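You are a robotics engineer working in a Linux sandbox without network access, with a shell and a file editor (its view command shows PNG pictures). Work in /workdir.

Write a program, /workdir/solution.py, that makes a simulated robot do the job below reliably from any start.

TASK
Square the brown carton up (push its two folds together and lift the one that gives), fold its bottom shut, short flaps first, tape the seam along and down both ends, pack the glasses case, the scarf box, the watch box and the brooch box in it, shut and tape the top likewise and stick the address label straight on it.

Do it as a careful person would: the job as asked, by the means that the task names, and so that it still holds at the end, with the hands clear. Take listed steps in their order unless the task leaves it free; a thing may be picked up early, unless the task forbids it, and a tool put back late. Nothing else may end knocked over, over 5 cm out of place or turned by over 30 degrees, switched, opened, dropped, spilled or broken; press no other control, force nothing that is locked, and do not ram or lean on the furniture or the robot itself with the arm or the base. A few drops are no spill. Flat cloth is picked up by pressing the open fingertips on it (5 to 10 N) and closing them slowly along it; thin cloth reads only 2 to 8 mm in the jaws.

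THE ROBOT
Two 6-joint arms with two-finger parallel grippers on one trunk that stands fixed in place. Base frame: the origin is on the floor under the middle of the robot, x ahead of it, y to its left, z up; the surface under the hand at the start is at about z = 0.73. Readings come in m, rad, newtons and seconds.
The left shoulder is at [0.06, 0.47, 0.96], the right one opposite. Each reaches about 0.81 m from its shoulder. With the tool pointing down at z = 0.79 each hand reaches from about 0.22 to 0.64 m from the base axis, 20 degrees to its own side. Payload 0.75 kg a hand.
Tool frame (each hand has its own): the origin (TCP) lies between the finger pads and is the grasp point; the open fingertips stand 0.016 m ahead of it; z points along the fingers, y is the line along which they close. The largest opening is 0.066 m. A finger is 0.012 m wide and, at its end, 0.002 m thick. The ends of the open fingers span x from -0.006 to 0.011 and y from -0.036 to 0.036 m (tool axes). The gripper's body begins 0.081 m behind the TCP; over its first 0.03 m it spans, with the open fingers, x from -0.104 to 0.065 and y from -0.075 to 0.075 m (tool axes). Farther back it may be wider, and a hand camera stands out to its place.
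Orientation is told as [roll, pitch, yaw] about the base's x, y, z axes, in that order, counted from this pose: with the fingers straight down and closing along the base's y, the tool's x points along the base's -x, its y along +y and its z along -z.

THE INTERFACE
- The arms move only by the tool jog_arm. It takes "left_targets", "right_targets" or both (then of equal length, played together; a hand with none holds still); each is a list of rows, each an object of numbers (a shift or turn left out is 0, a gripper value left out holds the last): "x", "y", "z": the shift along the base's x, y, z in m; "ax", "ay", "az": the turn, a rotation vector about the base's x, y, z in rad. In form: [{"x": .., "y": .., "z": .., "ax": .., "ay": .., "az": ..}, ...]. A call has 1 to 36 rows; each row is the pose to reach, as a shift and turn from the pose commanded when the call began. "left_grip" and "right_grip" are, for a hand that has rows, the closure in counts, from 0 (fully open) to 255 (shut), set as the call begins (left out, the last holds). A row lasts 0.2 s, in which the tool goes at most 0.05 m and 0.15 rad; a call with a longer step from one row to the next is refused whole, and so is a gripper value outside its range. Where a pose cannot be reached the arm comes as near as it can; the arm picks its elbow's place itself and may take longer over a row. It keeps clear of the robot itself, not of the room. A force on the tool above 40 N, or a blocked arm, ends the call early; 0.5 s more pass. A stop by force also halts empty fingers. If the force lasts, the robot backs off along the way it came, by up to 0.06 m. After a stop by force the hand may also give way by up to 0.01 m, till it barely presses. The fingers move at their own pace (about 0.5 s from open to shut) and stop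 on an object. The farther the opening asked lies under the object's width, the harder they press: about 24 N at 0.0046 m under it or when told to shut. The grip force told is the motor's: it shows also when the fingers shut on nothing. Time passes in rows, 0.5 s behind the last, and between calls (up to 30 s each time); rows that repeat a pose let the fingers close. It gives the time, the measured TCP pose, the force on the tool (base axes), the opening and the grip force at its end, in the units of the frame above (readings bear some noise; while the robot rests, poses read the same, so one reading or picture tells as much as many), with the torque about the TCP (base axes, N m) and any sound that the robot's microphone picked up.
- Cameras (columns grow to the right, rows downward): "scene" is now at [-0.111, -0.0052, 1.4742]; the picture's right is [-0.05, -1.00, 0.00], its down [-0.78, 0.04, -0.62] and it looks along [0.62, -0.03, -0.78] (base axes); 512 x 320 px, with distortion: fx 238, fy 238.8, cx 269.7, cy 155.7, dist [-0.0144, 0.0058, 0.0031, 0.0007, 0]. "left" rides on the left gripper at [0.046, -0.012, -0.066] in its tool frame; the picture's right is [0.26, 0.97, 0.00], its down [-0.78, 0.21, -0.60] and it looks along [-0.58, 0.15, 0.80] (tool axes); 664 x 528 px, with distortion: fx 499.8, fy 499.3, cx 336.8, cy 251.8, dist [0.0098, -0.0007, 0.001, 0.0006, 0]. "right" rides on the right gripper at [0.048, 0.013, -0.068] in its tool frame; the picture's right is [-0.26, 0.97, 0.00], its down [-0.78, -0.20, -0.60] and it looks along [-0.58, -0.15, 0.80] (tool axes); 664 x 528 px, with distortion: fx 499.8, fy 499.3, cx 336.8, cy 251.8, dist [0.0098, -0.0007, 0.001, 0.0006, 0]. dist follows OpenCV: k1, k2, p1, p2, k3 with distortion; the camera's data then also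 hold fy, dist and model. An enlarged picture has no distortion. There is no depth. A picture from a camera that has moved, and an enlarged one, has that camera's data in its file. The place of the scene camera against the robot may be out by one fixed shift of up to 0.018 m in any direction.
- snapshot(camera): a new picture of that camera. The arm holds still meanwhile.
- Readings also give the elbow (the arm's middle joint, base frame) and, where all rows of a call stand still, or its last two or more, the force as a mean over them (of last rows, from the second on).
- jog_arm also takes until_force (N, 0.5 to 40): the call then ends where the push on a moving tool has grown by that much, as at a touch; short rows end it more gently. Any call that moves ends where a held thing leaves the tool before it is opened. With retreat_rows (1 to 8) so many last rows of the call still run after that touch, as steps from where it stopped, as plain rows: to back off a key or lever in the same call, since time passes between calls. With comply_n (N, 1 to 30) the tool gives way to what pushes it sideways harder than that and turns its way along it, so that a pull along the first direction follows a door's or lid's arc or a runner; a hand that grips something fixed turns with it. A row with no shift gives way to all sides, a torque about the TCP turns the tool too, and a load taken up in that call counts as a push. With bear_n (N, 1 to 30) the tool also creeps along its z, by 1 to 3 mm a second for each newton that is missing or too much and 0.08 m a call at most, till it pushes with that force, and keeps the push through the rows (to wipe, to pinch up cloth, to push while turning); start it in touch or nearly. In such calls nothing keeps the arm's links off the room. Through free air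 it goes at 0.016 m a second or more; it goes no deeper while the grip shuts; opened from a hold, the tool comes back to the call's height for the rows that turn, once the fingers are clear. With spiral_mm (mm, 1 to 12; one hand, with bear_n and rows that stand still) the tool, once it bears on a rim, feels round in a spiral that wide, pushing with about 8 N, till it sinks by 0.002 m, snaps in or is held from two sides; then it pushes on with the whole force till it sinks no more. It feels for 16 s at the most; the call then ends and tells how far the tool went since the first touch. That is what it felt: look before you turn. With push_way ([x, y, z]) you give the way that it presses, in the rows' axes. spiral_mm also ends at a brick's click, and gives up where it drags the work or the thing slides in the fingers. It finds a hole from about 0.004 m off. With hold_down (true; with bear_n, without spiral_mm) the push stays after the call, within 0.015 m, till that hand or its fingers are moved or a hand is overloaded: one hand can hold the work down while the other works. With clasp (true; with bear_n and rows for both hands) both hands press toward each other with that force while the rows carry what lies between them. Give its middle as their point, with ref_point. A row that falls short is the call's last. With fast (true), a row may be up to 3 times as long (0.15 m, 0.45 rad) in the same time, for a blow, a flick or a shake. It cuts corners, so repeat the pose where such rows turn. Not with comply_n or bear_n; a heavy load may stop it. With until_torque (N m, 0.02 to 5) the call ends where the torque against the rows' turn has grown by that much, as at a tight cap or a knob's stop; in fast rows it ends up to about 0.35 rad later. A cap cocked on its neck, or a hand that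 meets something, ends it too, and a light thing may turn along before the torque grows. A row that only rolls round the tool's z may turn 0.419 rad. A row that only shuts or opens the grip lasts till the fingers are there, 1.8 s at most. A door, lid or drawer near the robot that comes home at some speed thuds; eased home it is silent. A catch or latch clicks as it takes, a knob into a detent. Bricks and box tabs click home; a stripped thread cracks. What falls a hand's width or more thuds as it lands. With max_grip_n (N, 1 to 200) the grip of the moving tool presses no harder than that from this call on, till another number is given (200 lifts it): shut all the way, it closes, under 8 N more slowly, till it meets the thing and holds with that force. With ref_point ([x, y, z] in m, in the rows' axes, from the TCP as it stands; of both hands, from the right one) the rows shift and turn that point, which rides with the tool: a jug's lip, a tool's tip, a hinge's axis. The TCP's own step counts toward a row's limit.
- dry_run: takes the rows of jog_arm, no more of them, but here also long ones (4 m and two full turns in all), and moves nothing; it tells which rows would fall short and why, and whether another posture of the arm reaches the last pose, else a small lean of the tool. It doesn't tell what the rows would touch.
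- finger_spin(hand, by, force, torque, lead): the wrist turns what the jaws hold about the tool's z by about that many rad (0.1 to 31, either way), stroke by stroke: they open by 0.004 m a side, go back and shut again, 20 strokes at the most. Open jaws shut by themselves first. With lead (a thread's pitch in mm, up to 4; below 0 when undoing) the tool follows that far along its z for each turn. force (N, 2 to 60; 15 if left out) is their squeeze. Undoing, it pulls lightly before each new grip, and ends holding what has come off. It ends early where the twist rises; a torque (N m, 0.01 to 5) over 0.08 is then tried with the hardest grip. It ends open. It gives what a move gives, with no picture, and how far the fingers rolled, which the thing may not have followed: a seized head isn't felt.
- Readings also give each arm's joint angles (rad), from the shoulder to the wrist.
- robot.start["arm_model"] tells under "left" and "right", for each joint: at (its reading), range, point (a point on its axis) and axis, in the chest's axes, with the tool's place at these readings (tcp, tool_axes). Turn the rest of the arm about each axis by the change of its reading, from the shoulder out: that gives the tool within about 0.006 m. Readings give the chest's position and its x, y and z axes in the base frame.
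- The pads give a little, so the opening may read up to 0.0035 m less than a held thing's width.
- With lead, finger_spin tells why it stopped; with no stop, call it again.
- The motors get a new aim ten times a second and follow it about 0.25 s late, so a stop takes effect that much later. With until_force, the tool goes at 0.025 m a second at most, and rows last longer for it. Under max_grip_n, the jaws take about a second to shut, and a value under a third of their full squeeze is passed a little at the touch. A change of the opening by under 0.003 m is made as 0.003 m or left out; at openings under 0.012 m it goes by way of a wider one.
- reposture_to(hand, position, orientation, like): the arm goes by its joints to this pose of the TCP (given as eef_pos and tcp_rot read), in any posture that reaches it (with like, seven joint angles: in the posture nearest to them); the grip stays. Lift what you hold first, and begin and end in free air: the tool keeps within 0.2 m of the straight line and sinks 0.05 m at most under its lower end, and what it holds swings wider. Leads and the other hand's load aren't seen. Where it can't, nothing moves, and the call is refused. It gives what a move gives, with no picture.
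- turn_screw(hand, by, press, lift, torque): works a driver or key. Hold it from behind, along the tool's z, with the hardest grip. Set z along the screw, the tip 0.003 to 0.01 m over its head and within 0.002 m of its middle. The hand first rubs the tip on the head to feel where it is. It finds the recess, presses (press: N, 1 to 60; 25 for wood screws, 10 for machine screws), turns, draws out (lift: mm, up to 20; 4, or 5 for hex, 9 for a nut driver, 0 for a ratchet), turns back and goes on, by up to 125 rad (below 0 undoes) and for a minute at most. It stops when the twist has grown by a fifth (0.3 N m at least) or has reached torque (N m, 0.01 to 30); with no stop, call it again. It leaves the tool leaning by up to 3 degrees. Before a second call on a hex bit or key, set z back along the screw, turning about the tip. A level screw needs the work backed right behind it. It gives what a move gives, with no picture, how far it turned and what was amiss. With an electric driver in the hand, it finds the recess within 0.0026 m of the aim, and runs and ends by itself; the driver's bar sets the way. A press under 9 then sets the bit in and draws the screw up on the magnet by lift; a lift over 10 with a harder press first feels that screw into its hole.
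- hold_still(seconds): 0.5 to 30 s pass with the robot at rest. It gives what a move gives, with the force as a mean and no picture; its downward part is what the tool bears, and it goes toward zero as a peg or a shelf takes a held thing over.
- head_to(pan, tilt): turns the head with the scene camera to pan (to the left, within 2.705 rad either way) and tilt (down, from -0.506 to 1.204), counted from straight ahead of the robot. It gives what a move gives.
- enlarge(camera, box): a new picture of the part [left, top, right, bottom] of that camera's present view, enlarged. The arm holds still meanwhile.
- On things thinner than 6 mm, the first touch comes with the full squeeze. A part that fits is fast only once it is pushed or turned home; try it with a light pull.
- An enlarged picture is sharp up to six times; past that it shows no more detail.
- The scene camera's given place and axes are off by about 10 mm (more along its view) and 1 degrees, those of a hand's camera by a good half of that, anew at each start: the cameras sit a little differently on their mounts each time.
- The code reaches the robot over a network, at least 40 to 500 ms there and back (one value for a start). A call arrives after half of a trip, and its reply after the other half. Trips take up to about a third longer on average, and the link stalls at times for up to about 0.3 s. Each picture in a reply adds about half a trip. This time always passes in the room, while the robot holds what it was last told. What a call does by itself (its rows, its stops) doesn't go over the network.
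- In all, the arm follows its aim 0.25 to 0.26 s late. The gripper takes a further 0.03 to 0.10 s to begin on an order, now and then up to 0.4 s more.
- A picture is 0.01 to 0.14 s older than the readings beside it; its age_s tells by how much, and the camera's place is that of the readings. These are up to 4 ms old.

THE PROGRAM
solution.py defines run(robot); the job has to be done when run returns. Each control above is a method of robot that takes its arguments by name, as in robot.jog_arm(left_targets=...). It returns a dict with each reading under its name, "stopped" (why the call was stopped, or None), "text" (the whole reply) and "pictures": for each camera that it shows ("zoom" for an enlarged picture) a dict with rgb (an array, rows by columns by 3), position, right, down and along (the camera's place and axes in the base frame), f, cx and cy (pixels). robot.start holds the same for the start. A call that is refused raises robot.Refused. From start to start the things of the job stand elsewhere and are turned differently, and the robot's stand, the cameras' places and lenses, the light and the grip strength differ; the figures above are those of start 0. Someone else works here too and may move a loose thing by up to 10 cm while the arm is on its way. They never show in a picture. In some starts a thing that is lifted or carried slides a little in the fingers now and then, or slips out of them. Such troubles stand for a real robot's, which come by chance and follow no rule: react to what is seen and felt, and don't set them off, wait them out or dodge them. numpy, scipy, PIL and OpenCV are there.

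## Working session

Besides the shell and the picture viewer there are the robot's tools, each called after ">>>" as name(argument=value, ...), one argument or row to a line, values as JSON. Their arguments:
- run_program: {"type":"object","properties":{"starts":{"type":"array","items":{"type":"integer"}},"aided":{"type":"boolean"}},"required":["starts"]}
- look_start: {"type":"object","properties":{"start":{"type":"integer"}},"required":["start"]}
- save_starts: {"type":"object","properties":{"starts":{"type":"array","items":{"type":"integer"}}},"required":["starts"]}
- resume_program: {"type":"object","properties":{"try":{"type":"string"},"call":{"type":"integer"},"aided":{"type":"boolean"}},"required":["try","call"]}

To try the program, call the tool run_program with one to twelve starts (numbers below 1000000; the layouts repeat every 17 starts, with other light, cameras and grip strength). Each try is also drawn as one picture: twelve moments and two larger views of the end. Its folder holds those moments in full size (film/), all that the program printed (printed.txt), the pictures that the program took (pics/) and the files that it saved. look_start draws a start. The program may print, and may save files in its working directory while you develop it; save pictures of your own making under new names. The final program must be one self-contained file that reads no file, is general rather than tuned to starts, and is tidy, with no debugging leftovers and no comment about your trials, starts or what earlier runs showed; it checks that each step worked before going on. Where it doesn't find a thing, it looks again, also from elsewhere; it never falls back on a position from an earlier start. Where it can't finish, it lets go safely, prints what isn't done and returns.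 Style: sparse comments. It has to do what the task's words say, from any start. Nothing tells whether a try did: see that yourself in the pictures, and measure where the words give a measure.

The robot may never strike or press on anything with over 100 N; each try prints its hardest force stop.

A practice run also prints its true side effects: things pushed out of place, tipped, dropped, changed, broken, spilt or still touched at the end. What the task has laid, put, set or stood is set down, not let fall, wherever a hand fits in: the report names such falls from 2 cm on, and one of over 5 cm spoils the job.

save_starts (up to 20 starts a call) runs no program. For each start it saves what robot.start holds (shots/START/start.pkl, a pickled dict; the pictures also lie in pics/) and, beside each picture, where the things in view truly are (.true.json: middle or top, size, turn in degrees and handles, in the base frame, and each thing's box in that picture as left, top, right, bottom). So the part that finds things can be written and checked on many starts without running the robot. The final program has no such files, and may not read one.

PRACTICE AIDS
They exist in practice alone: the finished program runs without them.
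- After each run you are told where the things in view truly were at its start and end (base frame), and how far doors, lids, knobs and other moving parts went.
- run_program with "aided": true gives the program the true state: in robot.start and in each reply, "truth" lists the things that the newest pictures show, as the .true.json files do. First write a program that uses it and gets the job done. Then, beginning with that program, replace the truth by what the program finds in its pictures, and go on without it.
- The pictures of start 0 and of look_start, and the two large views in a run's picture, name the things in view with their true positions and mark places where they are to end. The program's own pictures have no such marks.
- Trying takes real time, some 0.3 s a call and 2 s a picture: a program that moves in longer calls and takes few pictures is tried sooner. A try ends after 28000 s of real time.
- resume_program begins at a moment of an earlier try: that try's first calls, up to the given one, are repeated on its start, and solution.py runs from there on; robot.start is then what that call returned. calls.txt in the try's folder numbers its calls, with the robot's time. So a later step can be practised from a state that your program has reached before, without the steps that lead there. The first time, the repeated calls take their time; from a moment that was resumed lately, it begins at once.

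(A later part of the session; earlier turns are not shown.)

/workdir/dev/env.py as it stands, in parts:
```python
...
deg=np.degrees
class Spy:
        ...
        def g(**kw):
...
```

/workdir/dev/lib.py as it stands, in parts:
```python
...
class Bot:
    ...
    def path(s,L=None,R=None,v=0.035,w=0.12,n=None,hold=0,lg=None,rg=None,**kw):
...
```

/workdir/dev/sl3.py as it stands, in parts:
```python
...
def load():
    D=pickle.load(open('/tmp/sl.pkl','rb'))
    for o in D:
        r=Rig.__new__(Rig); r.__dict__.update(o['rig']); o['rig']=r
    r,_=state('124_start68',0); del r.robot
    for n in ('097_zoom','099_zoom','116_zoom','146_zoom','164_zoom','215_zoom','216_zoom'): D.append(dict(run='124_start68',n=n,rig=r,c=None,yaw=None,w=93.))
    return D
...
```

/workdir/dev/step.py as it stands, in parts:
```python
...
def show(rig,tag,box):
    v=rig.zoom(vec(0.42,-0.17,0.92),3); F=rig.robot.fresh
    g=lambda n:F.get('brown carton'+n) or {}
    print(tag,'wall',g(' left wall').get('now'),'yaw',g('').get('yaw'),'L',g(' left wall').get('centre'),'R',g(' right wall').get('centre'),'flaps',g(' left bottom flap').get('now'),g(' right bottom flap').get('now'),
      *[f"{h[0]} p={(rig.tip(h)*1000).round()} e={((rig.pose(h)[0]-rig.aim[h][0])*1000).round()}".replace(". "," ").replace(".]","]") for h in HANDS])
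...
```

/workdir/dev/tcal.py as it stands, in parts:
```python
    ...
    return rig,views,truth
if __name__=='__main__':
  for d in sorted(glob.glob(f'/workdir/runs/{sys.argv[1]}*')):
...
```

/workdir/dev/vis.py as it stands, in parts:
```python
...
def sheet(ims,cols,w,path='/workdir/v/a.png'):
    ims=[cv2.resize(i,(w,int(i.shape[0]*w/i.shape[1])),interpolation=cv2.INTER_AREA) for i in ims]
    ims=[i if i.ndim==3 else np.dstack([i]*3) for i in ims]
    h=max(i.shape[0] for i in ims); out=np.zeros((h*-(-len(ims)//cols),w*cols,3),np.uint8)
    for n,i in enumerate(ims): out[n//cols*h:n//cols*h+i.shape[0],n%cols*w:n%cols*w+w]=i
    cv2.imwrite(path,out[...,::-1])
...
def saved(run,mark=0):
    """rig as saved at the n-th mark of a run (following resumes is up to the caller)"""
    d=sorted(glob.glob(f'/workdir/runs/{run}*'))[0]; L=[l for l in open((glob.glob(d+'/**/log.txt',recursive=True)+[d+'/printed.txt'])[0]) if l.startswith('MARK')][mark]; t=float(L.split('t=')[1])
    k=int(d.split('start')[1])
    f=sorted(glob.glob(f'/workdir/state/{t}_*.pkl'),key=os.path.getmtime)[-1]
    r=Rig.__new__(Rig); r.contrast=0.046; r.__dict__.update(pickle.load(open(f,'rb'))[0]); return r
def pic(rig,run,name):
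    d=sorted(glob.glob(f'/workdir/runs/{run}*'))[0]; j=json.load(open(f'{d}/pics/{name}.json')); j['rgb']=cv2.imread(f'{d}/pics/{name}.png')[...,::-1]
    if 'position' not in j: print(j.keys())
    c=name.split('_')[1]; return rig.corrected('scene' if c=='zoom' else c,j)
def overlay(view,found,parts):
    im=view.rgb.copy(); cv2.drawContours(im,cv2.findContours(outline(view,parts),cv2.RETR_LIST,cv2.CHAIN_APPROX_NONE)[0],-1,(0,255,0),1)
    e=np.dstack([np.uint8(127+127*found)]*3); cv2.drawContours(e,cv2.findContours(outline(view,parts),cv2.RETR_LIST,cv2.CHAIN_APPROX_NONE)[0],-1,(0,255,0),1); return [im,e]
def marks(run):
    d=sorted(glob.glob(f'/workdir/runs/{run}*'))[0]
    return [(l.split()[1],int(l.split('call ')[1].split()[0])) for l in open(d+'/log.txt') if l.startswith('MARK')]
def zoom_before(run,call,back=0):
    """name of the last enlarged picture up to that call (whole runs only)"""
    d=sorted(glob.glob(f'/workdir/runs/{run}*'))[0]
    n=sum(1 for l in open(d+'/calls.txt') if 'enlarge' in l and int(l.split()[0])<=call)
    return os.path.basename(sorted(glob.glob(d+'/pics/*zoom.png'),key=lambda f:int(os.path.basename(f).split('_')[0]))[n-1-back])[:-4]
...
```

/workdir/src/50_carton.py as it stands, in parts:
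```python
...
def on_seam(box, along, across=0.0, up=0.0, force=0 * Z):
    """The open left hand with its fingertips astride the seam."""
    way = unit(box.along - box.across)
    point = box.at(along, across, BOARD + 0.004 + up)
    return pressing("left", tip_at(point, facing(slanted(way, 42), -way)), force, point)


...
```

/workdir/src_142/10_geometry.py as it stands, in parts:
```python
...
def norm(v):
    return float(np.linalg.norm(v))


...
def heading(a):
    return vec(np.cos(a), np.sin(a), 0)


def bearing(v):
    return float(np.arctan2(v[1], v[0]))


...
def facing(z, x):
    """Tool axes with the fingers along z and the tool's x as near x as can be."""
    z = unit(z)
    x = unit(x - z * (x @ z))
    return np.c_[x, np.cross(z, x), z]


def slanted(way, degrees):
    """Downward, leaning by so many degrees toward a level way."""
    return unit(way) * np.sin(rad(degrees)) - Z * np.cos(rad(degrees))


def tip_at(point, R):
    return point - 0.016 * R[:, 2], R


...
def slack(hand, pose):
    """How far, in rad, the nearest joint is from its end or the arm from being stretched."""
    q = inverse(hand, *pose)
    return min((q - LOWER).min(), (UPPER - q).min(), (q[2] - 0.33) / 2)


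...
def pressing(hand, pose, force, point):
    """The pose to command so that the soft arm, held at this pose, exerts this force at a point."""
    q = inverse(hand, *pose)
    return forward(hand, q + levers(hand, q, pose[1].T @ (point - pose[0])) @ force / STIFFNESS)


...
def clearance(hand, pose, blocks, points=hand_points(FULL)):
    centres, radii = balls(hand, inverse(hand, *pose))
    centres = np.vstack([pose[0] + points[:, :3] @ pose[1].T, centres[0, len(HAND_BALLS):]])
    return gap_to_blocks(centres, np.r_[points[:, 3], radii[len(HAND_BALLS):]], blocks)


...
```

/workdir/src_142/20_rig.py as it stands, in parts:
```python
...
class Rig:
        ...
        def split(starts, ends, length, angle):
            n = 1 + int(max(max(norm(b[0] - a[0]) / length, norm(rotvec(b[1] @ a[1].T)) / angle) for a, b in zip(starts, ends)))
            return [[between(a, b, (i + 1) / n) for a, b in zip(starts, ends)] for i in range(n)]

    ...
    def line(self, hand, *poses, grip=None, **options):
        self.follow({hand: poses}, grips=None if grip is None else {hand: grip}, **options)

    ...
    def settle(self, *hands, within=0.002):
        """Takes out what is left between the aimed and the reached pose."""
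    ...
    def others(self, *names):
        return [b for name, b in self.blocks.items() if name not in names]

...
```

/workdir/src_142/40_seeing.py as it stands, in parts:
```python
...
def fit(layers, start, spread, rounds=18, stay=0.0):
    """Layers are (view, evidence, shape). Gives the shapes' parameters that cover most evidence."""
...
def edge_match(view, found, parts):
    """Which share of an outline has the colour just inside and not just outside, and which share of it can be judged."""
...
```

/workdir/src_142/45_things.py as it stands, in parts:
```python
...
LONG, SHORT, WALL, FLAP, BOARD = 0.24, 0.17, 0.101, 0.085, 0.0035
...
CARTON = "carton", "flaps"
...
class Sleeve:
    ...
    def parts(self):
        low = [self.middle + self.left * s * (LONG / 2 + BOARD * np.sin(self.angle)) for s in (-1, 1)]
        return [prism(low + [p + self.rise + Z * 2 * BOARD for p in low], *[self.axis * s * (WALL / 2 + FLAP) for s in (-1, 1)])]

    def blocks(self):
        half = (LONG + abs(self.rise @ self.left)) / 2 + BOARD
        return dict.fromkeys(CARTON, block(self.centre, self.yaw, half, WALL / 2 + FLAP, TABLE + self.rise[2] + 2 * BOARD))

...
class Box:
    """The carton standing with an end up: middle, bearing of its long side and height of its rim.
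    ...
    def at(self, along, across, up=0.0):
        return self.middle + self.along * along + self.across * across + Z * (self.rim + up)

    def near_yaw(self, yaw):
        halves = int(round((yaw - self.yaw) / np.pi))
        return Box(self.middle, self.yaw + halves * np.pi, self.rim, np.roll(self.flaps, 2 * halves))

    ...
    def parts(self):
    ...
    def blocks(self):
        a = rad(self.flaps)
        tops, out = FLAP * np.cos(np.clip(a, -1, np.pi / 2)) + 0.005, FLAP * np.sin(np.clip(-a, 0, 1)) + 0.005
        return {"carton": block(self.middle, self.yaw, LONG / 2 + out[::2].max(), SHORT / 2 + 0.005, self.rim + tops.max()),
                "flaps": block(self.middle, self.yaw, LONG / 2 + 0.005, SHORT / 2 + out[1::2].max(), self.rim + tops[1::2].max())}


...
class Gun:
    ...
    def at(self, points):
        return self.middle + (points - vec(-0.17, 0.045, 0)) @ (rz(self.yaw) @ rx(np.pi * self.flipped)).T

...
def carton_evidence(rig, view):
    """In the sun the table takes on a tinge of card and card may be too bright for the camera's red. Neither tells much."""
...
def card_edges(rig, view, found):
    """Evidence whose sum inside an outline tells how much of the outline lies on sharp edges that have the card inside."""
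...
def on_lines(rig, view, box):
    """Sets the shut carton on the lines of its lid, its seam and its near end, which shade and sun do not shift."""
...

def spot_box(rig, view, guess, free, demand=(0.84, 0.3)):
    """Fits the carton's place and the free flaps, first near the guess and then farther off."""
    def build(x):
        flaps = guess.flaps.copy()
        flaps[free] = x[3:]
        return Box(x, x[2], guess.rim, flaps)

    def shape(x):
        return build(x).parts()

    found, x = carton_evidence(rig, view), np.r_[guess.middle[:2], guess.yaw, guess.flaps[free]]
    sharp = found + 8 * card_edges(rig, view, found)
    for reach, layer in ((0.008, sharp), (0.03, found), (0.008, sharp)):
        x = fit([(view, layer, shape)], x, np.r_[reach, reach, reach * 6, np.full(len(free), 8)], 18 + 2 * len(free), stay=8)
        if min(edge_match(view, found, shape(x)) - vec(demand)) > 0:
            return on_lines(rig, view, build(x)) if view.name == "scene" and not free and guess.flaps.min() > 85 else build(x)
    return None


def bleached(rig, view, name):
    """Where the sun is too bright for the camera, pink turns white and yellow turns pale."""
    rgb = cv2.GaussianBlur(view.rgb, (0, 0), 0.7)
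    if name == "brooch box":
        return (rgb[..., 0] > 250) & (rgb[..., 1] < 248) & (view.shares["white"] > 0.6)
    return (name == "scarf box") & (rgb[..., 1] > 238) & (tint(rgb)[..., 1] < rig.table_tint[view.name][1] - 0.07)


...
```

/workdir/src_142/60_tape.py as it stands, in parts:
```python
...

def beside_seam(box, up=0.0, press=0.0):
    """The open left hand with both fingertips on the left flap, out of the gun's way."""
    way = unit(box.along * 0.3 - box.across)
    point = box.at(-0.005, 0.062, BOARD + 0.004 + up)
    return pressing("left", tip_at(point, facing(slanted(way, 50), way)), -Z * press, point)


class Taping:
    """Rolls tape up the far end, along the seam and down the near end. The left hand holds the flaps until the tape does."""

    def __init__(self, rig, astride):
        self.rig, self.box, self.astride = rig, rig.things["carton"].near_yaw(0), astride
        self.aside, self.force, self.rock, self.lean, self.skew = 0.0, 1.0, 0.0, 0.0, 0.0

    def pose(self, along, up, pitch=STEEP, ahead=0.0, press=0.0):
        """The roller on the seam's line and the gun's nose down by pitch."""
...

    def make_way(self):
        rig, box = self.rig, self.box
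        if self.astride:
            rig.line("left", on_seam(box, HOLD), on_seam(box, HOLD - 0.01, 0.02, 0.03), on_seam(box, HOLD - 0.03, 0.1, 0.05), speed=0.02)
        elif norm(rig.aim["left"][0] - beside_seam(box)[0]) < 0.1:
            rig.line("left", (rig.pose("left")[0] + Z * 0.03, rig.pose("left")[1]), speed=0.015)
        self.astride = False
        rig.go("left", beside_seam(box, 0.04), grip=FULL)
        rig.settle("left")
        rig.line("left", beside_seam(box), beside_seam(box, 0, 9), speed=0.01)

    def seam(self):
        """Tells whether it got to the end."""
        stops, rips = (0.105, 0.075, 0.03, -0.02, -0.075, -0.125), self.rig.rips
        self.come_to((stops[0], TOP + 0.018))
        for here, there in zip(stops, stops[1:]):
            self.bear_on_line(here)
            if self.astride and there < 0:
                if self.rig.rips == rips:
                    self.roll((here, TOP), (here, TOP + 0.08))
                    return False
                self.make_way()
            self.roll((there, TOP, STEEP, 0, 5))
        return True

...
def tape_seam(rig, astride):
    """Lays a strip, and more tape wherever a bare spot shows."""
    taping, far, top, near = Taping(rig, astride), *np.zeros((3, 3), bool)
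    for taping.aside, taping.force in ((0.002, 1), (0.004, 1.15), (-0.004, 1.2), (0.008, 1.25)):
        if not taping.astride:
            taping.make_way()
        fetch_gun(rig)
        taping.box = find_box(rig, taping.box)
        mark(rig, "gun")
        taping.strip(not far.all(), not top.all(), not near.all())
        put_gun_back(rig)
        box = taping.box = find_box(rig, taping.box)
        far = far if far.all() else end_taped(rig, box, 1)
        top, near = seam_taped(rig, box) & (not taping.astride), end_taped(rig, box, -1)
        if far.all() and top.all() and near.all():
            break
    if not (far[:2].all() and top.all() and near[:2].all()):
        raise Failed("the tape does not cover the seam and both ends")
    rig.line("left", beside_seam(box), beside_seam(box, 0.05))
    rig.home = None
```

View /workdir/v/a.png

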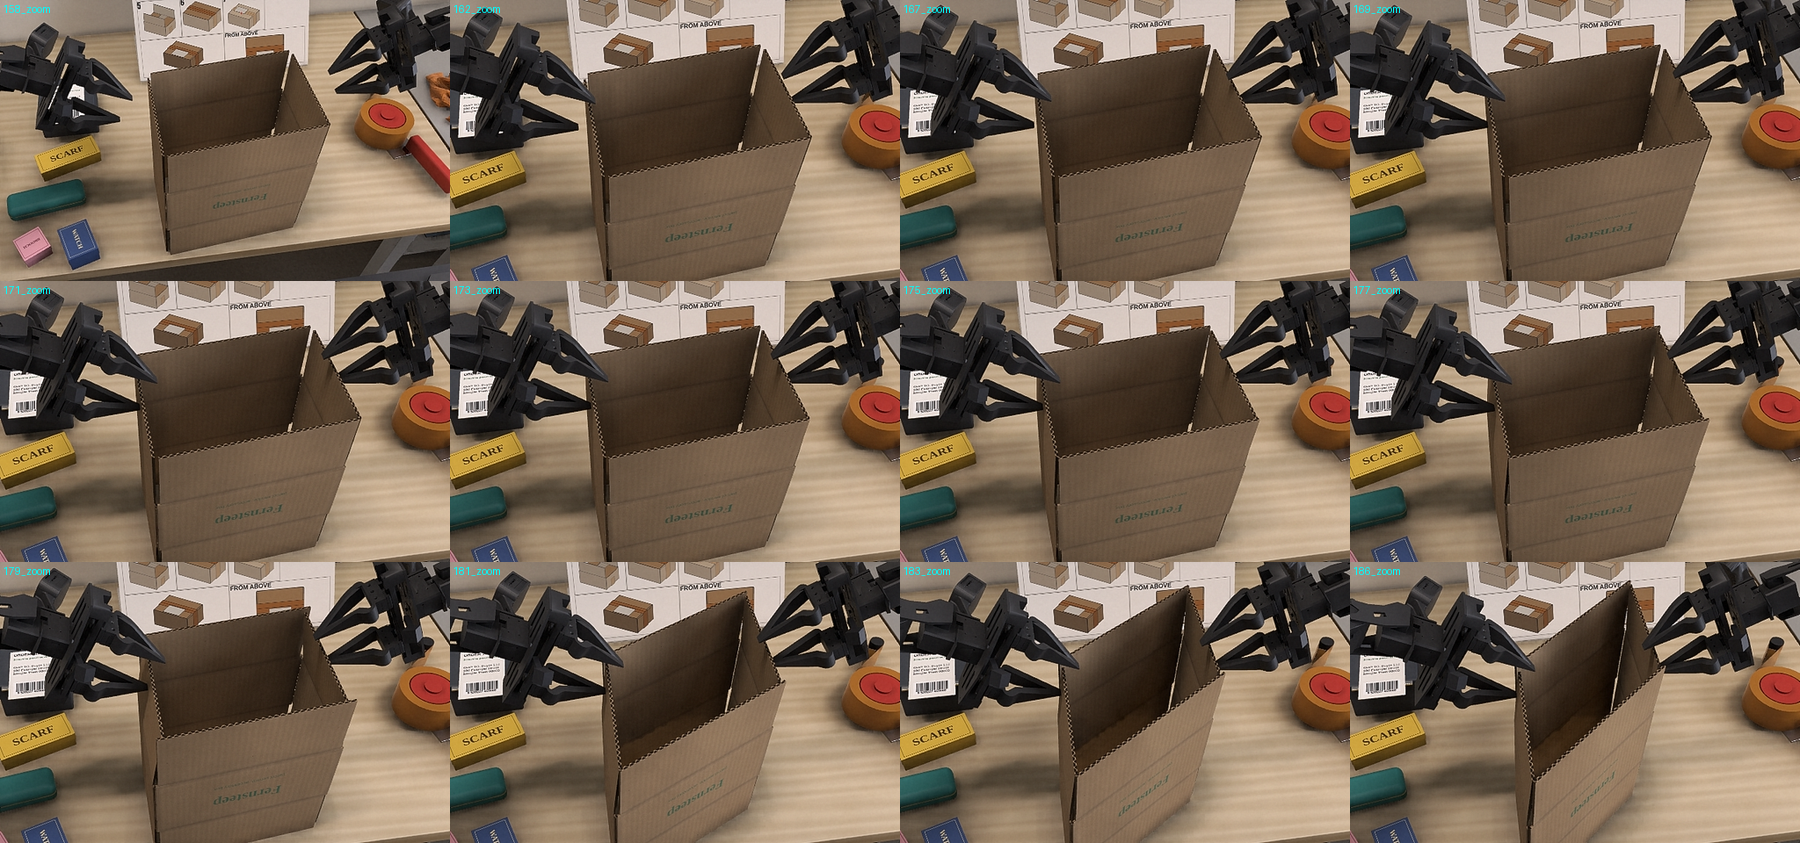

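```bash
cd /workdir && cp src_142/*.py src/ && grep -n "^def fit" -A32 src/40_seeing.py && cat > dev/t53.py <<'E'
from vis import *
from multiprocessing import Pool
def one(run):
    M=marks(run); k=[i for i,m in enumerate(M) if m[0].startswith('2:')][0]
    rig=saved(run,k); rig0=saved(run,0)
    d=sorted(glob.glob(f'/workdir/runs/{run}*'))[0]; L=[l for l in open(d+'/log.txt') if l.startswith('MARK')]
    def truth(k):
        t=float(L[k].split('t=')[1]); return pickle.load(open(sorted(glob.glob(f'/workdir/state/{t}_*.pkl'),key=os.path.getmtime)[-1],'rb'))[2]
    T,T0=truth(k),truth(0)
    gauge=deg(rig0.things['carton'].yaw)-180-T0['brown carton']['yaw']
    tl,tr=[vec(T['brown carton '+n+' wall']['centre']) for n in('left','right')]
    out=f"{run} true {deg(bearing(tl-tr))+gauge:.1f} (g {gauge:.1f}) shear {90-T['brown carton left wall']['now']:.1f} old {deg(rig.things['carton'].yaw):.1f}"
    ims=[]
    for call in (M[k][1],M[k][1]+2):
        view=pic(rig,run,zoom_before(run,call)); g=rig.things['carton']
        def shape(x):
            b=Box(x,x[2],g.rim,g.flaps)
            return [p-((p-b.middle)@b.across*-x[3])[:,None]*b.along for p in b.parts()]
        found=carton_evidence(rig,view); sharp=found+8*card_edges(rig,view,found)
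        x=fit([(view,sharp,shape)],np.r_[g.middle[:2],rad(92),rad(4)],np.r_[.008,.008,.048,.03],20,stay=8)
        o=spot_box(rig,view,g,[])
        out+=f" | old {deg(o.yaw) if o else 0:.1f} new {deg(x[2]):.1f} sh {deg(x[3]):.1f} m {edge_match(view,found,shape(x))[0]:.2f}"
        ims.append(overlay(view,found,shape(x))[0])
    return out,ims[0]
if __name__=='__main__':
    runs=['144_start45','144_start120','144_start20','144_start22']+[os.path.basename(d) for d in sorted(glob.glob('/workdir/runs/134_*'))]
    R=Pool(4).map(one,runs)
    for r in R: print(r[0])
    sheet([r[1] for r in R],4,480)
E
cd dev && time python t53.py
```

```text
75:def fit(layers, start, spread, rounds=18, stay=0.0):
76-    """Layers are (view, evidence, shape). Gives the shapes' parameters that cover most evidence."""
77-    def worth(x):
78-        parts = {shape: shape(x) for _, _, shape in layers}
79-        total = 0.0
80-        for view, found, shape in layers:
81-            total += cv2.sumElems(cv2.copyTo(found, outline(view, parts[shape])))[0] * view.weight
82-        return total - stay * (((x - start) / spread) ** 2).sum()
83-
84-    start, spread, rng = vec(start), vec(spread), np.random.default_rng(0)
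85-    mean, scatter = start, np.eye(len(start))
86-    weights = np.log(12.5 / np.arange(1, 13)) / np.log(12.5 / np.arange(1, 13)).sum()
87-    for _ in range(rounds):
88-        steps = rng.standard_normal((20 + len(start), len(start))) @ np.linalg.cholesky(scatter).T
89-        steps = np.vstack([steps, -steps])
90-        best = steps[np.argsort([-worth(mean + s * spread) for s in steps])[:12]]
91-        mean, scatter = mean + weights @ best * spread, 0.35 * scatter + 0.65 * (best.T * weights) @ best
92-    return mean
93-
94-
95-def likeness(view, found, parts):
96-    """How well an outline and the evidence agree, from 0 to 1, and which share of the outline is in view."""
97-    inside = outline(view, parts)
98-    reach = 2 * int(np.sqrt(inside.sum()) * 0.08 + 2) + 1
99-    ring = cv2.dilate(inside, np.ones((reach, reach), np.uint8)) > inside
100-    hit, miss, spill = found[inside > 0].clip(0).sum(), -found[inside > 0].clip(None, 0).sum(), found[ring].clip(0).sum()
101-    return hit / (hit + miss + spill + 1), (hit + miss) / (inside.sum() + 1) * view.sees(np.vstack(parts), 0).mean()
102-
103-
104-def edge_match(view, found, parts):
105-    """Which share of an outline has the colour just inside and not just outside, and which share of it can be judged."""
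106-    pixels = view.focal[0] / norm(np.vstack(parts).mean(0) - view.place)
107-    inside = outline(view, parts)
144_start45 true 94.2 (g -1.7) shear 4.7 old 87.4 | old 87.4 new 94.9 sh 6.2 m 0.95 | old 87.2 new 95.0 sh 6.3 m 0.95
144_start120 true 92.8 (g -0.2) shear 3.5 old 87.3 | old 87.3 new 93.3 sh 5.2 m 0.97 | old 87.4 new 93.3 sh 5.2 m 0.97
144_start20 true 93.6 (g -0.4) shear 3.6 old 88.1 | old 87.9 new 93.8 sh 5.3 m 0.95 | old 88.1 new 93.6 sh 4.9 m 0.95
144_start22 true 92.3 (g 0.2) shear 2.8 old 90.3 | old 90.3 new 92.9 sh 3.4 m 0.95 | old 89.7 new 92.7 sh 3.3 m 0.96
134_start100 true 93.7 (g -0.8) shear 3.8 old 90.8 | old 91.1 new 93.9 sh 4.8 m 0.95 | old 90.2 new 93.9 sh 4.9 m 0.95
134_start101 true 92.6 (g -1.5) shear 3.6 old 90.8 | old 90.9 new 93.2 sh 4.3 m 0.95 | old 90.6 new 93.3 sh 4.1 m 0.95
134_start102 true 93.3 (g -1.4) shear 4.1 old 91.8 | old 92.5 new 94.0 sh 4.5 m 0.97 | old 92.3 new 94.1 sh 5.1 m 0.97
134_start103 true 93.6 (g -0.4) shear 4.1 old 87.8 | old 87.8 new 94.6 sh 5.8 m 0.97 | old 87.6 new 94.3 sh 5.6 m 0.96
134_start104 true 94.4 (g 0.2) shear 4.7 old 93.5 | old 91.1 new 95.2 sh 6.5 m 0.92 | old 0.0 new 95.4 sh 6.6 m 0.92
134_start105 true 93.4 (g -0.3) shear 3.6 old 89.0 | old 88.7 new 93.6 sh 4.7 m 0.95 | old 88.6 new 93.5 sh 4.6 m 0.95
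134_start106 true 94.5 (g -0.0) shear 4.8 old 93.3 | old 93.4 new 94.3 sh 5.1 m 0.92 | old 92.7 new 94.3 sh 4.9 m 0.94
134_start107 true 93.2 (g 0.4) shear 3.7 old 89.7 | old 89.8 new 93.5 sh 4.5 m 0.96 | old 89.6 new 93.3 sh 4.3 m 0.96
134_start96 true 94.1 (g -1.3) shear 4.5 old 87.1 | old 87.0 new 94.7 sh 6.1 m 0.94 | old 86.7 new 94.8 sh 6.3 m 0.94
134_start97 true 93.2 (g -0.8) shear 4.1 old 89.5 | old 89.0 new 93.6 sh 4.8 m 0.97 | old 88.3 new 93.8 sh 4.9 m 0.98
134_start98 true 94.5 (g 0.3) shear 5.2 old 93.2 | old 93.2 new 94.9 sh 6.3 m 1.00 | old 92.0 new 94.7 sh 6.2 m 1.00
134_start99 true 92.0 (g -0.9) shear 2.7 old 91.0 | old 91.0 new 92.4 sh 3.7 m 0.96 | old 90.2 new 92.7 sh 4.0 m 0.97
real	0m12.732s
user	0m23.780s
sys	0m0.411s
```

View /workdir/v/a.png

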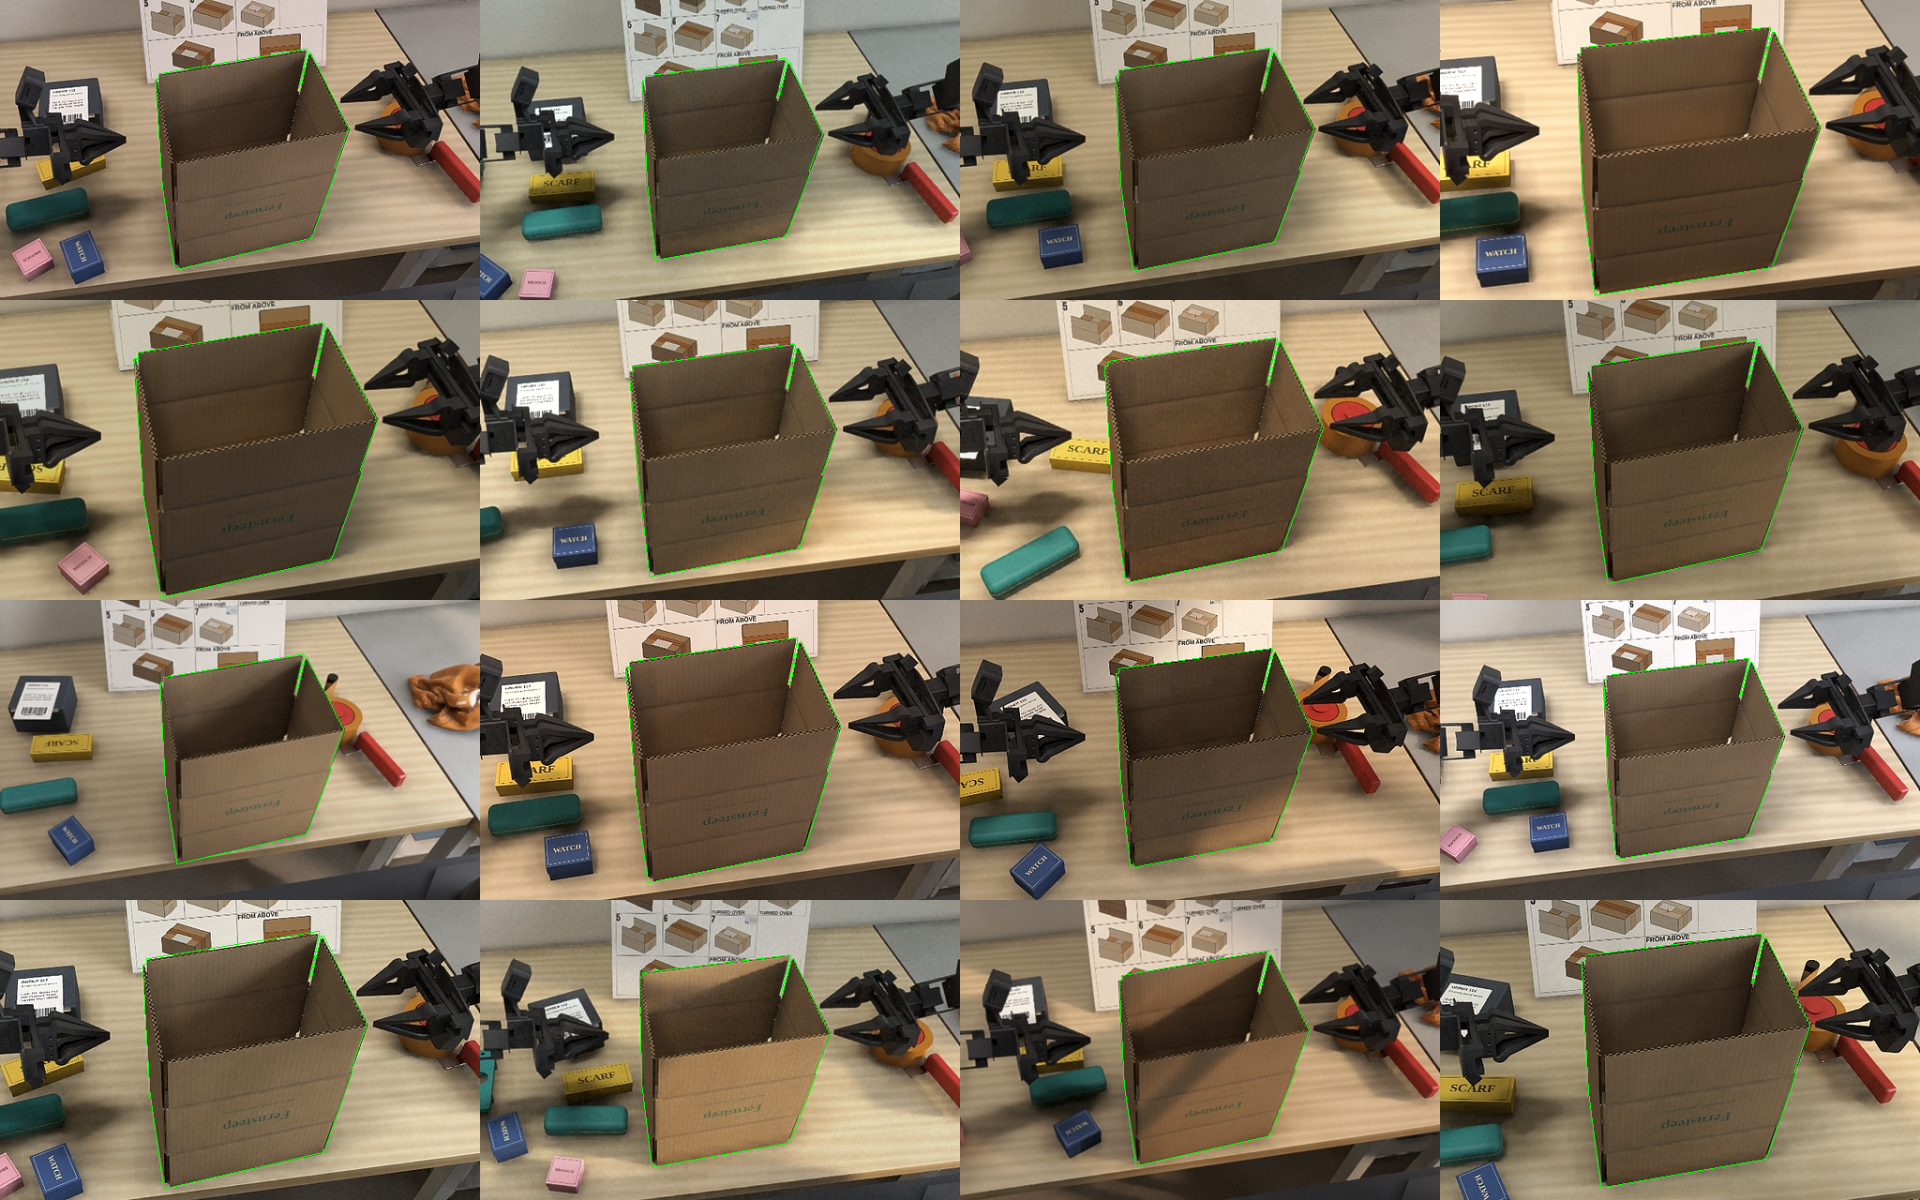

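```bash
cd /workdir
python - <<'E'
p='src/45_things.py'; s=open(p).read()
old=s[s.index('def spot_box('):s.index('def bleached(')]
new='''def spot_box(rig, view, guess, free, demand=(0.84, 0.3)):
    """Fits the carton's place and the free flaps, first near the guess and then farther off.

    Until its first flaps are down it stands out of square, which is fitted too."""
    def build(x):
        flaps = guess.flaps.copy()
        flaps[free] = x[3:3 + len(free)]
        return Box(x, x[2], guess.rim, flaps)

    def shape(x):
        box = build(x)
        return [p + np.outer((p - box.middle) @ box.across, box.along) * x[-1] for p in box.parts()] if shear else box.parts()

    shear = [rad(4)] if guess.rim > LOW_RIM and guess.flaps.max() < 60 else []
    found, x = carton_evidence(rig, view), np.r_[guess.middle[:2], guess.yaw, guess.flaps[free], shear]
    sharp = found + 8 * card_edges(rig, view, found)
    for reach, layer in ((0.008, sharp), (0.03, found), (0.008, sharp)):
        spread = np.r_[reach, reach, reach * 6, [8] * len(free), [reach * 4] * len(shear)]
        x = fit([(view, layer, shape)], x, spread, 12 + 2 * len(x), stay=8)
        if min(edge_match(view, found, shape(x)) - vec(demand)) > 0:
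            return on_lines(rig, view, build(x)) if view.name == "scene" and not free and guess.flaps.min() > 85 else build(x)
    return None


'''
s=s.replace(old,new); open(p,'w').write(s)

p='src/60_tape.py'; s=open(p).read()
old=s[s.index('def beside_seam('):s.index('class Taping')]
new='''def beside_seam(rig, box):
    """The left hand over, on and pressing on the left flap, out of the gun's way, and the opening that keeps both tips on it.

    It turns toward the robot and stands steeper as far as its reach and the things beside the carton ask."""
    def poses(turned, tilt):
        way, point = heading(box.yaw + rad(turned - 90)), box.at(-0.005, 0.06, BOARD + 0.004)
        R = facing(slanted(way, tilt), way)
        return [pressing("left", tip_at(point + Z * up, R), -Z * press, point) for up, press in ((0.04, 0), (0, 0), (0, 9))]

    def worth(option):
        way = poses(*option)
        return (min(0.18, *[slack("left", pose) for pose in way]) + 10 * min(0.02, clearance("left", way[1], rig.others(*CARTON)))
                - 0.001 * (option[0] - option[1]))

    turned, tilt = max(itertools.product((17, 24, 31, 38, 45), (50, 46)), key=worth)
    print("   beside", turned, tilt, round(worth((17, 50)), 2), round(worth((turned, tilt)), 2), box.middle)  #dev
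    return poses(turned, tilt), min(FULL, 0.022 / np.sin(rad(turned)))


'''
s=s.replace(old,new)
old=s[s.index('    def make_way(self):'):s.index('    def seam(self):')]
new='''    def lift_left(self):
        rig = self.rig
        if norm(rig.tip("left") - self.box.at(0, 0.06)) < 0.1:
            rig.line("left", rig.pose("left"), (rig.pose("left")[0] + Z * 0.04, rig.pose("left")[1]), speed=0.015)

    def make_way(self):
        rig, box = self.rig, self.box
        if self.astride:
            rig.line("left", on_seam(box, HOLD), on_seam(box, HOLD - 0.01, 0.02, 0.03), on_seam(box, HOLD - 0.03, 0.1, 0.05), speed=0.02)
        else:
            self.lift_left()
        self.astride = False
        way, opening = beside_seam(rig, box)
        rig.go("left", way[0], grip=opening)
        rig.settle("left")
        rig.line("left", *way[1:], speed=0.01)

'''
s=s.replace(old,new)
s=s.replace('''    rig.line("left", beside_seam(box), beside_seam(box, 0.05))
''','''    taping.lift_left()
''')
open(p,'w').write(s)
E
grep -n "beside_seam" src/*.py; cat > dev/t54.py <<'E'
from vis import *
for run in [os.path.basename(d) for d in sorted(glob.glob('/workdir/runs/134_*'))]+['127_start75']:
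    M=marks(run)
    for tag in ('4:','10:'):
        k=[i for i,m in enumerate(M) if m[0].startswith(tag)]
        if not k: continue
        rig=saved(run,k[0]); box=rig.things['carton'].near_yaw(0)
        print(run,tag,end=''); w,o=beside_seam(rig,box); print('        clear',clearance('left',w[1],rig.others(*CARTON)).round(3),clearance('left',w[1],[rig.blocks['feeder'],rig.blocks['address label']]).round(3),rig.blocks['feeder'][:2],'rail',w[1][0]+w[1][1]@vec(-.104,0,-.1))
E
cd dev; python t54.py; cat > step.py <<'E'
import job,env
from env import *
def run(robot):
    job.run(robot,upto=4)
E
```

```text
src/60_tape.py:138:def beside_seam(rig, box):
src/60_tape.py:288:        way, opening = beside_seam(rig, box)
134_start100 4:   beside 17 50 0.41 0.41 [ 0.419 -0.165  0.   ]
        clear 0.147 0.166 [0.675 0.107] rail [0.452 0.047 0.919]
134_start100 10:   beside 17 50 0.41 0.41 [ 0.418 -0.158  0.   ]
        clear 0.099 0.114 [0.675 0.107] rail [0.46  0.053 0.835]
134_start101 4:   beside 17 50 0.41 0.41 [ 0.413 -0.165  0.   ]
        clear 0.15 0.171 [0.674 0.107] rail [0.443 0.048 0.919]
134_start101 10:   beside 17 50 0.41 0.41 [ 0.412 -0.157  0.   ]
        clear 0.099 0.115 [0.674 0.107] rail [0.458 0.053 0.835]
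134_start102 4:   beside 17 50 0.41 0.41 [ 0.408 -0.166  0.   ]
        clear 0.154 0.154 [0.593 0.17 ] rail [0.44  0.046 0.919]
134_start102 10:   beside 24 50 0.4 0.41 [ 0.413 -0.16   0.   ]
        clear 0.099 0.101 [0.593 0.17 ] rail [0.442 0.051 0.835]
134_start103 4:   beside 17 50 0.41 0.41 [ 0.407 -0.164  0.   ]
        clear 0.141 0.141 [0.623 0.117] rail [0.439 0.048 0.919]
134_start104 4:   beside 17 50 0.41 0.41 [ 0.42  -0.163  0.   ]
        clear 0.162 0.219 [0.718 0.18 ] rail [0.452 0.05  0.919]
134_start104 10:   beside 17 50 0.41 0.41 [ 0.416 -0.16   0.   ]
        clear 0.099 0.184 [0.718 0.18 ] rail [0.454 0.051 0.835]
134_start105 4:   beside 24 50 0.4 0.41 [ 0.416 -0.167  0.   ]
        clear 0.147 0.178 [0.673 0.114] rail [0.433 0.045 0.919]
134_start105 10:   beside 24 50 0.38 0.41 [ 0.417 -0.158  0.   ]
        clear 0.099 0.123 [0.673 0.114] rail [0.448 0.053 0.835]
134_start106 4:   beside 17 50 0.41 0.41 [ 0.405 -0.163  0.   ]
        clear 0.149 0.15 [0.63  0.109] rail [0.434 0.05  0.919]
134_start106 10:   beside 17 50 0.41 0.41 [ 0.419 -0.158  0.   ]
        clear 0.08 0.08 [0.63  0.109] rail [0.459 0.054 0.835]
134_start107 4:   beside 24 50 0.39 0.41 [ 0.42  -0.163  0.   ]
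        clear 0.147 0.182 [0.681 0.123] rail [0.438 0.05  0.919]
134_start107 10:   beside 17 50 0.41 0.41 [ 0.416 -0.155  0.   ]
        clear 0.099 0.121 [0.681 0.123] rail [0.462 0.055 0.835]
134_start96 4:   beside 24 50 0.35 0.41 [ 0.424 -0.169  0.   ]
        clear 0.152 0.174 [0.677 0.1  ] rail [0.441 0.044 0.919]
134_start96 10:   beside 17 50 0.41 0.41 [ 0.418 -0.159  0.   ]
        clear 0.099 0.117 [0.677 0.1  ] rail [0.458 0.052 0.835]
134_start97 4:   beside 17 50 0.41 0.41 [ 0.406 -0.169  0.   ]
        clear 0.141 0.141 [0.626 0.078] rail [0.44  0.043 0.919]
134_start97 10:   beside 17 50 0.41 0.41 [ 0.413 -0.158  0.   ]
        clear 0.073 0.073 [0.626 0.078] rail [0.456 0.052 0.835]
134_start98 4:   beside 17 50 0.41 0.41 [ 0.42  -0.164  0.   ]
        clear 0.147 0.18 [0.686 0.138] rail [0.452 0.049 0.919]
134_start98 10:   beside 24 50 0.38 0.41 [ 0.419 -0.162  0.   ]
        clear 0.099 0.145 [0.686 0.138] rail [0.447 0.05  0.835]
134_start99 4:   beside 17 50 0.41 0.41 [ 0.405 -0.167  0.   ]
        clear 0.153 0.174 [0.659 0.127] rail [0.44  0.046 0.919]
134_start99 10:   beside 24 50 0.38 0.41 [ 0.416 -0.161  0.   ]
        clear 0.099 0.125 [0.659 0.127] rail [0.446 0.05  0.835]
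127_start75 4:   beside 17 50 0.41 0.41 [ 0.407 -0.174  0.   ]
        clear 0.111 0.111 [0.559 0.085] rail [0.44  0.038 0.919]
127_start75 10:   beside 24 50 0.38 0.41 [ 0.415 -0.161  0.   ]
        clear 0.032 0.032 [0.559 0.085] rail [0.445 0.05  0.835]
```

>>> resume_program(
  try="144_start45",
  call=126,
  aided=true,
)

```text
start 45: the program ran to its end; ended at 287 s after 16 calls; force stops 0; side effects: none; picture: runs/147_start45/film.png
truly, at the start (base frame, m): brown carton middle [0.487, -0.145, 0.732], turned -90.0 degrees; glasses case middle [0.448, 0.16, 0.748], turned 99.0 degrees; brown carton inside top [0.442, -0.145, 0.818], turned -90.0 degrees; scarf box middle [0.549, 0.12, 0.745], turned -71.0 degrees; watch box middle [0.34, 0.099, 0.75], turned -162.0 degrees; brooch box middle [0.35, 0.181, 0.744], turned 118.0 degrees; address label middle [0.65, 0.115, 0.805], turned -90.0 degrees; brown carton left bottom flap middle [0.397, -0.11, 0.739], turned to 0.0 degrees (shut 90.0, open 0.0); brown carton front bottom flap middle [0.393, -0.145, 0.732], turned to 0.0 degrees (shut 90.0, open 0.0); brown carton left wall middle [0.487, -0.11, 0.739], turned to 2.0 degrees (shut 90.0, open 0.0); brown carton back bottom flap middle [0.393, -0.315, 0.742], turned to 0.0 degrees (shut 90.0, open 0.0); brown carton back wall middle [0.487, -0.315, 0.742], turned to 178.0 degrees (shut 90.0, open 0.0); brown carton left top flap middle [0.577, -0.11, 0.739], turned to 0.0 degrees (shut 90.0, open 0.0); brown carton front top flap middle [0.581, -0.145, 0.732], turned to 0.0 degrees (shut 90.0, open 0.0); phone bridge middle [0.567, 0.295, 0.747], turned -90.0 degrees; brown carton back top flap middle [0.581, -0.315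, 0.742], turned to 0.0 degrees (shut 90.0, open 0.0)
truly, at the end (base frame, m): brown carton middle [0.317, -0.169, 0.866], turned -84.0 degrees; glasses case middle [0.448, 0.16, 0.748], turned 99.0 degrees; brown carton inside top [0.403, -0.161, 0.911], turned -84.0 degrees; scarf box middle [0.549, 0.12, 0.745], turned -71.0 degrees; watch box middle [0.34, 0.099, 0.75], turned -162.0 degrees; brooch box middle [0.35, 0.181, 0.744], turned 118.0 degrees; address label middle [0.65, 0.115, 0.805], turned -90.0 degrees; brown carton left bottom flap middle [0.394, -0.085, 0.908], turned to 97.1 degrees (shut 90.0, open 0.0); brown carton left wall middle [0.391, -0.043, 0.866], turned to 87.7 degrees (shut 90.0, open 0.0); brown carton right wall middle [0.416, -0.285, 0.866], turned to 87.7 degrees (shut 90.0, open 0.0); brown carton right bottom flap middle [0.413, -0.242, 0.908], turned to 97.4 degrees (shut 90.0, open 0.0); brown carton front bottom flap middle [0.317, -0.169, 0.96], turned to 0.0 degrees (shut 90.0, open 0.0); brown carton back bottom flap middle [0.49, -0.158, 0.96], turned to 0.2 degrees (shut 90.0, open 0.0); brown carton left top flap middle [0.391, -0.043, 0.777], turned to 0.0 degrees (shut 90.0, open 0.0); brown carton right top flap middle [0.415, -0.285, 0.777], turned to 0.2 degrees (shut 90.0, open 0.0); brown carton back wall middle [0.49, -0.158, 0.866], turned to 92.3 degrees (shut 90.0, open 0.0)
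truly, parts that move: brown carton left bottom flap turns from 90 (shut) to 0 (open) degrees: 0 at the start, 0 to 147.7 on the way, 97.1 at the end; brown carton front bottom flap turns from 90 (shut) to 0 (open) degrees: 0 at the start, 0 to 0 on the way, 0 at the end; brown carton left wall turns from 90 (shut) to 0 (open) degrees: 2 at the start, 2 to 87.8 on the way, 87.7 at the end; brown carton back bottom flap turns from 90 (shut) to 0 (open) degrees: 0 at the start, 0 to 0.2 on the way, 0.2 at the end; brown carton back wall turns from 90 (shut) to 0 (open) degrees: 178 at the start, 92.2 to 178 on the way, 92.3 at the end; brown carton left top flap turns from 90 (shut) to 0 (open) degrees: 0 at the start, 0 to 0.1 on the way, 0 at the end; brown carton front top flap turns from 90 (shut) to 0 (open) degrees: 0 at the start, 0 to 0 on the way, 0 at the end; brown carton back top flap turns from 90 (shut) to 0 (open) degrees: 0 at the start, -0.2 to 0.1 on the way, -0.2 at the end
MARK 3:fold_the_bottom's_short_flaps cpu 2 call 142 t=287.1
```

```bash
cd /workdir; cat runs/147*/log.txt | cut -c1-220
```

```text
resumed, mismatch 0.2
level False [ 0.406 -0.174] l87.8 l89.3 r90.6 f0.0 b0.2 up [-0. -0.] l e=[2 0 8] F=[ 0 -0  5] r e=[ 5 -5  4] F=[ 0 -3  7]
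bent: c=[ 0.405 -0.174  0.866] long=[-0.11  0.99  0.  ] up=[ 0.  0. -1.] wall 88 B 148 148 ? 0 T 0 0 ? 0
shorts [74.  0. 71.  0.]: c=[ 0.403 -0.164  0.866] long=[-0.09  1.   -0.  ] up=[-0. -0. -1.] wall 88 B 97 97 0 0 T 0 0 ? ?
MARK 3:fold_the_bottom's_short_flaps cpu 2 call 142 t=287.1
```

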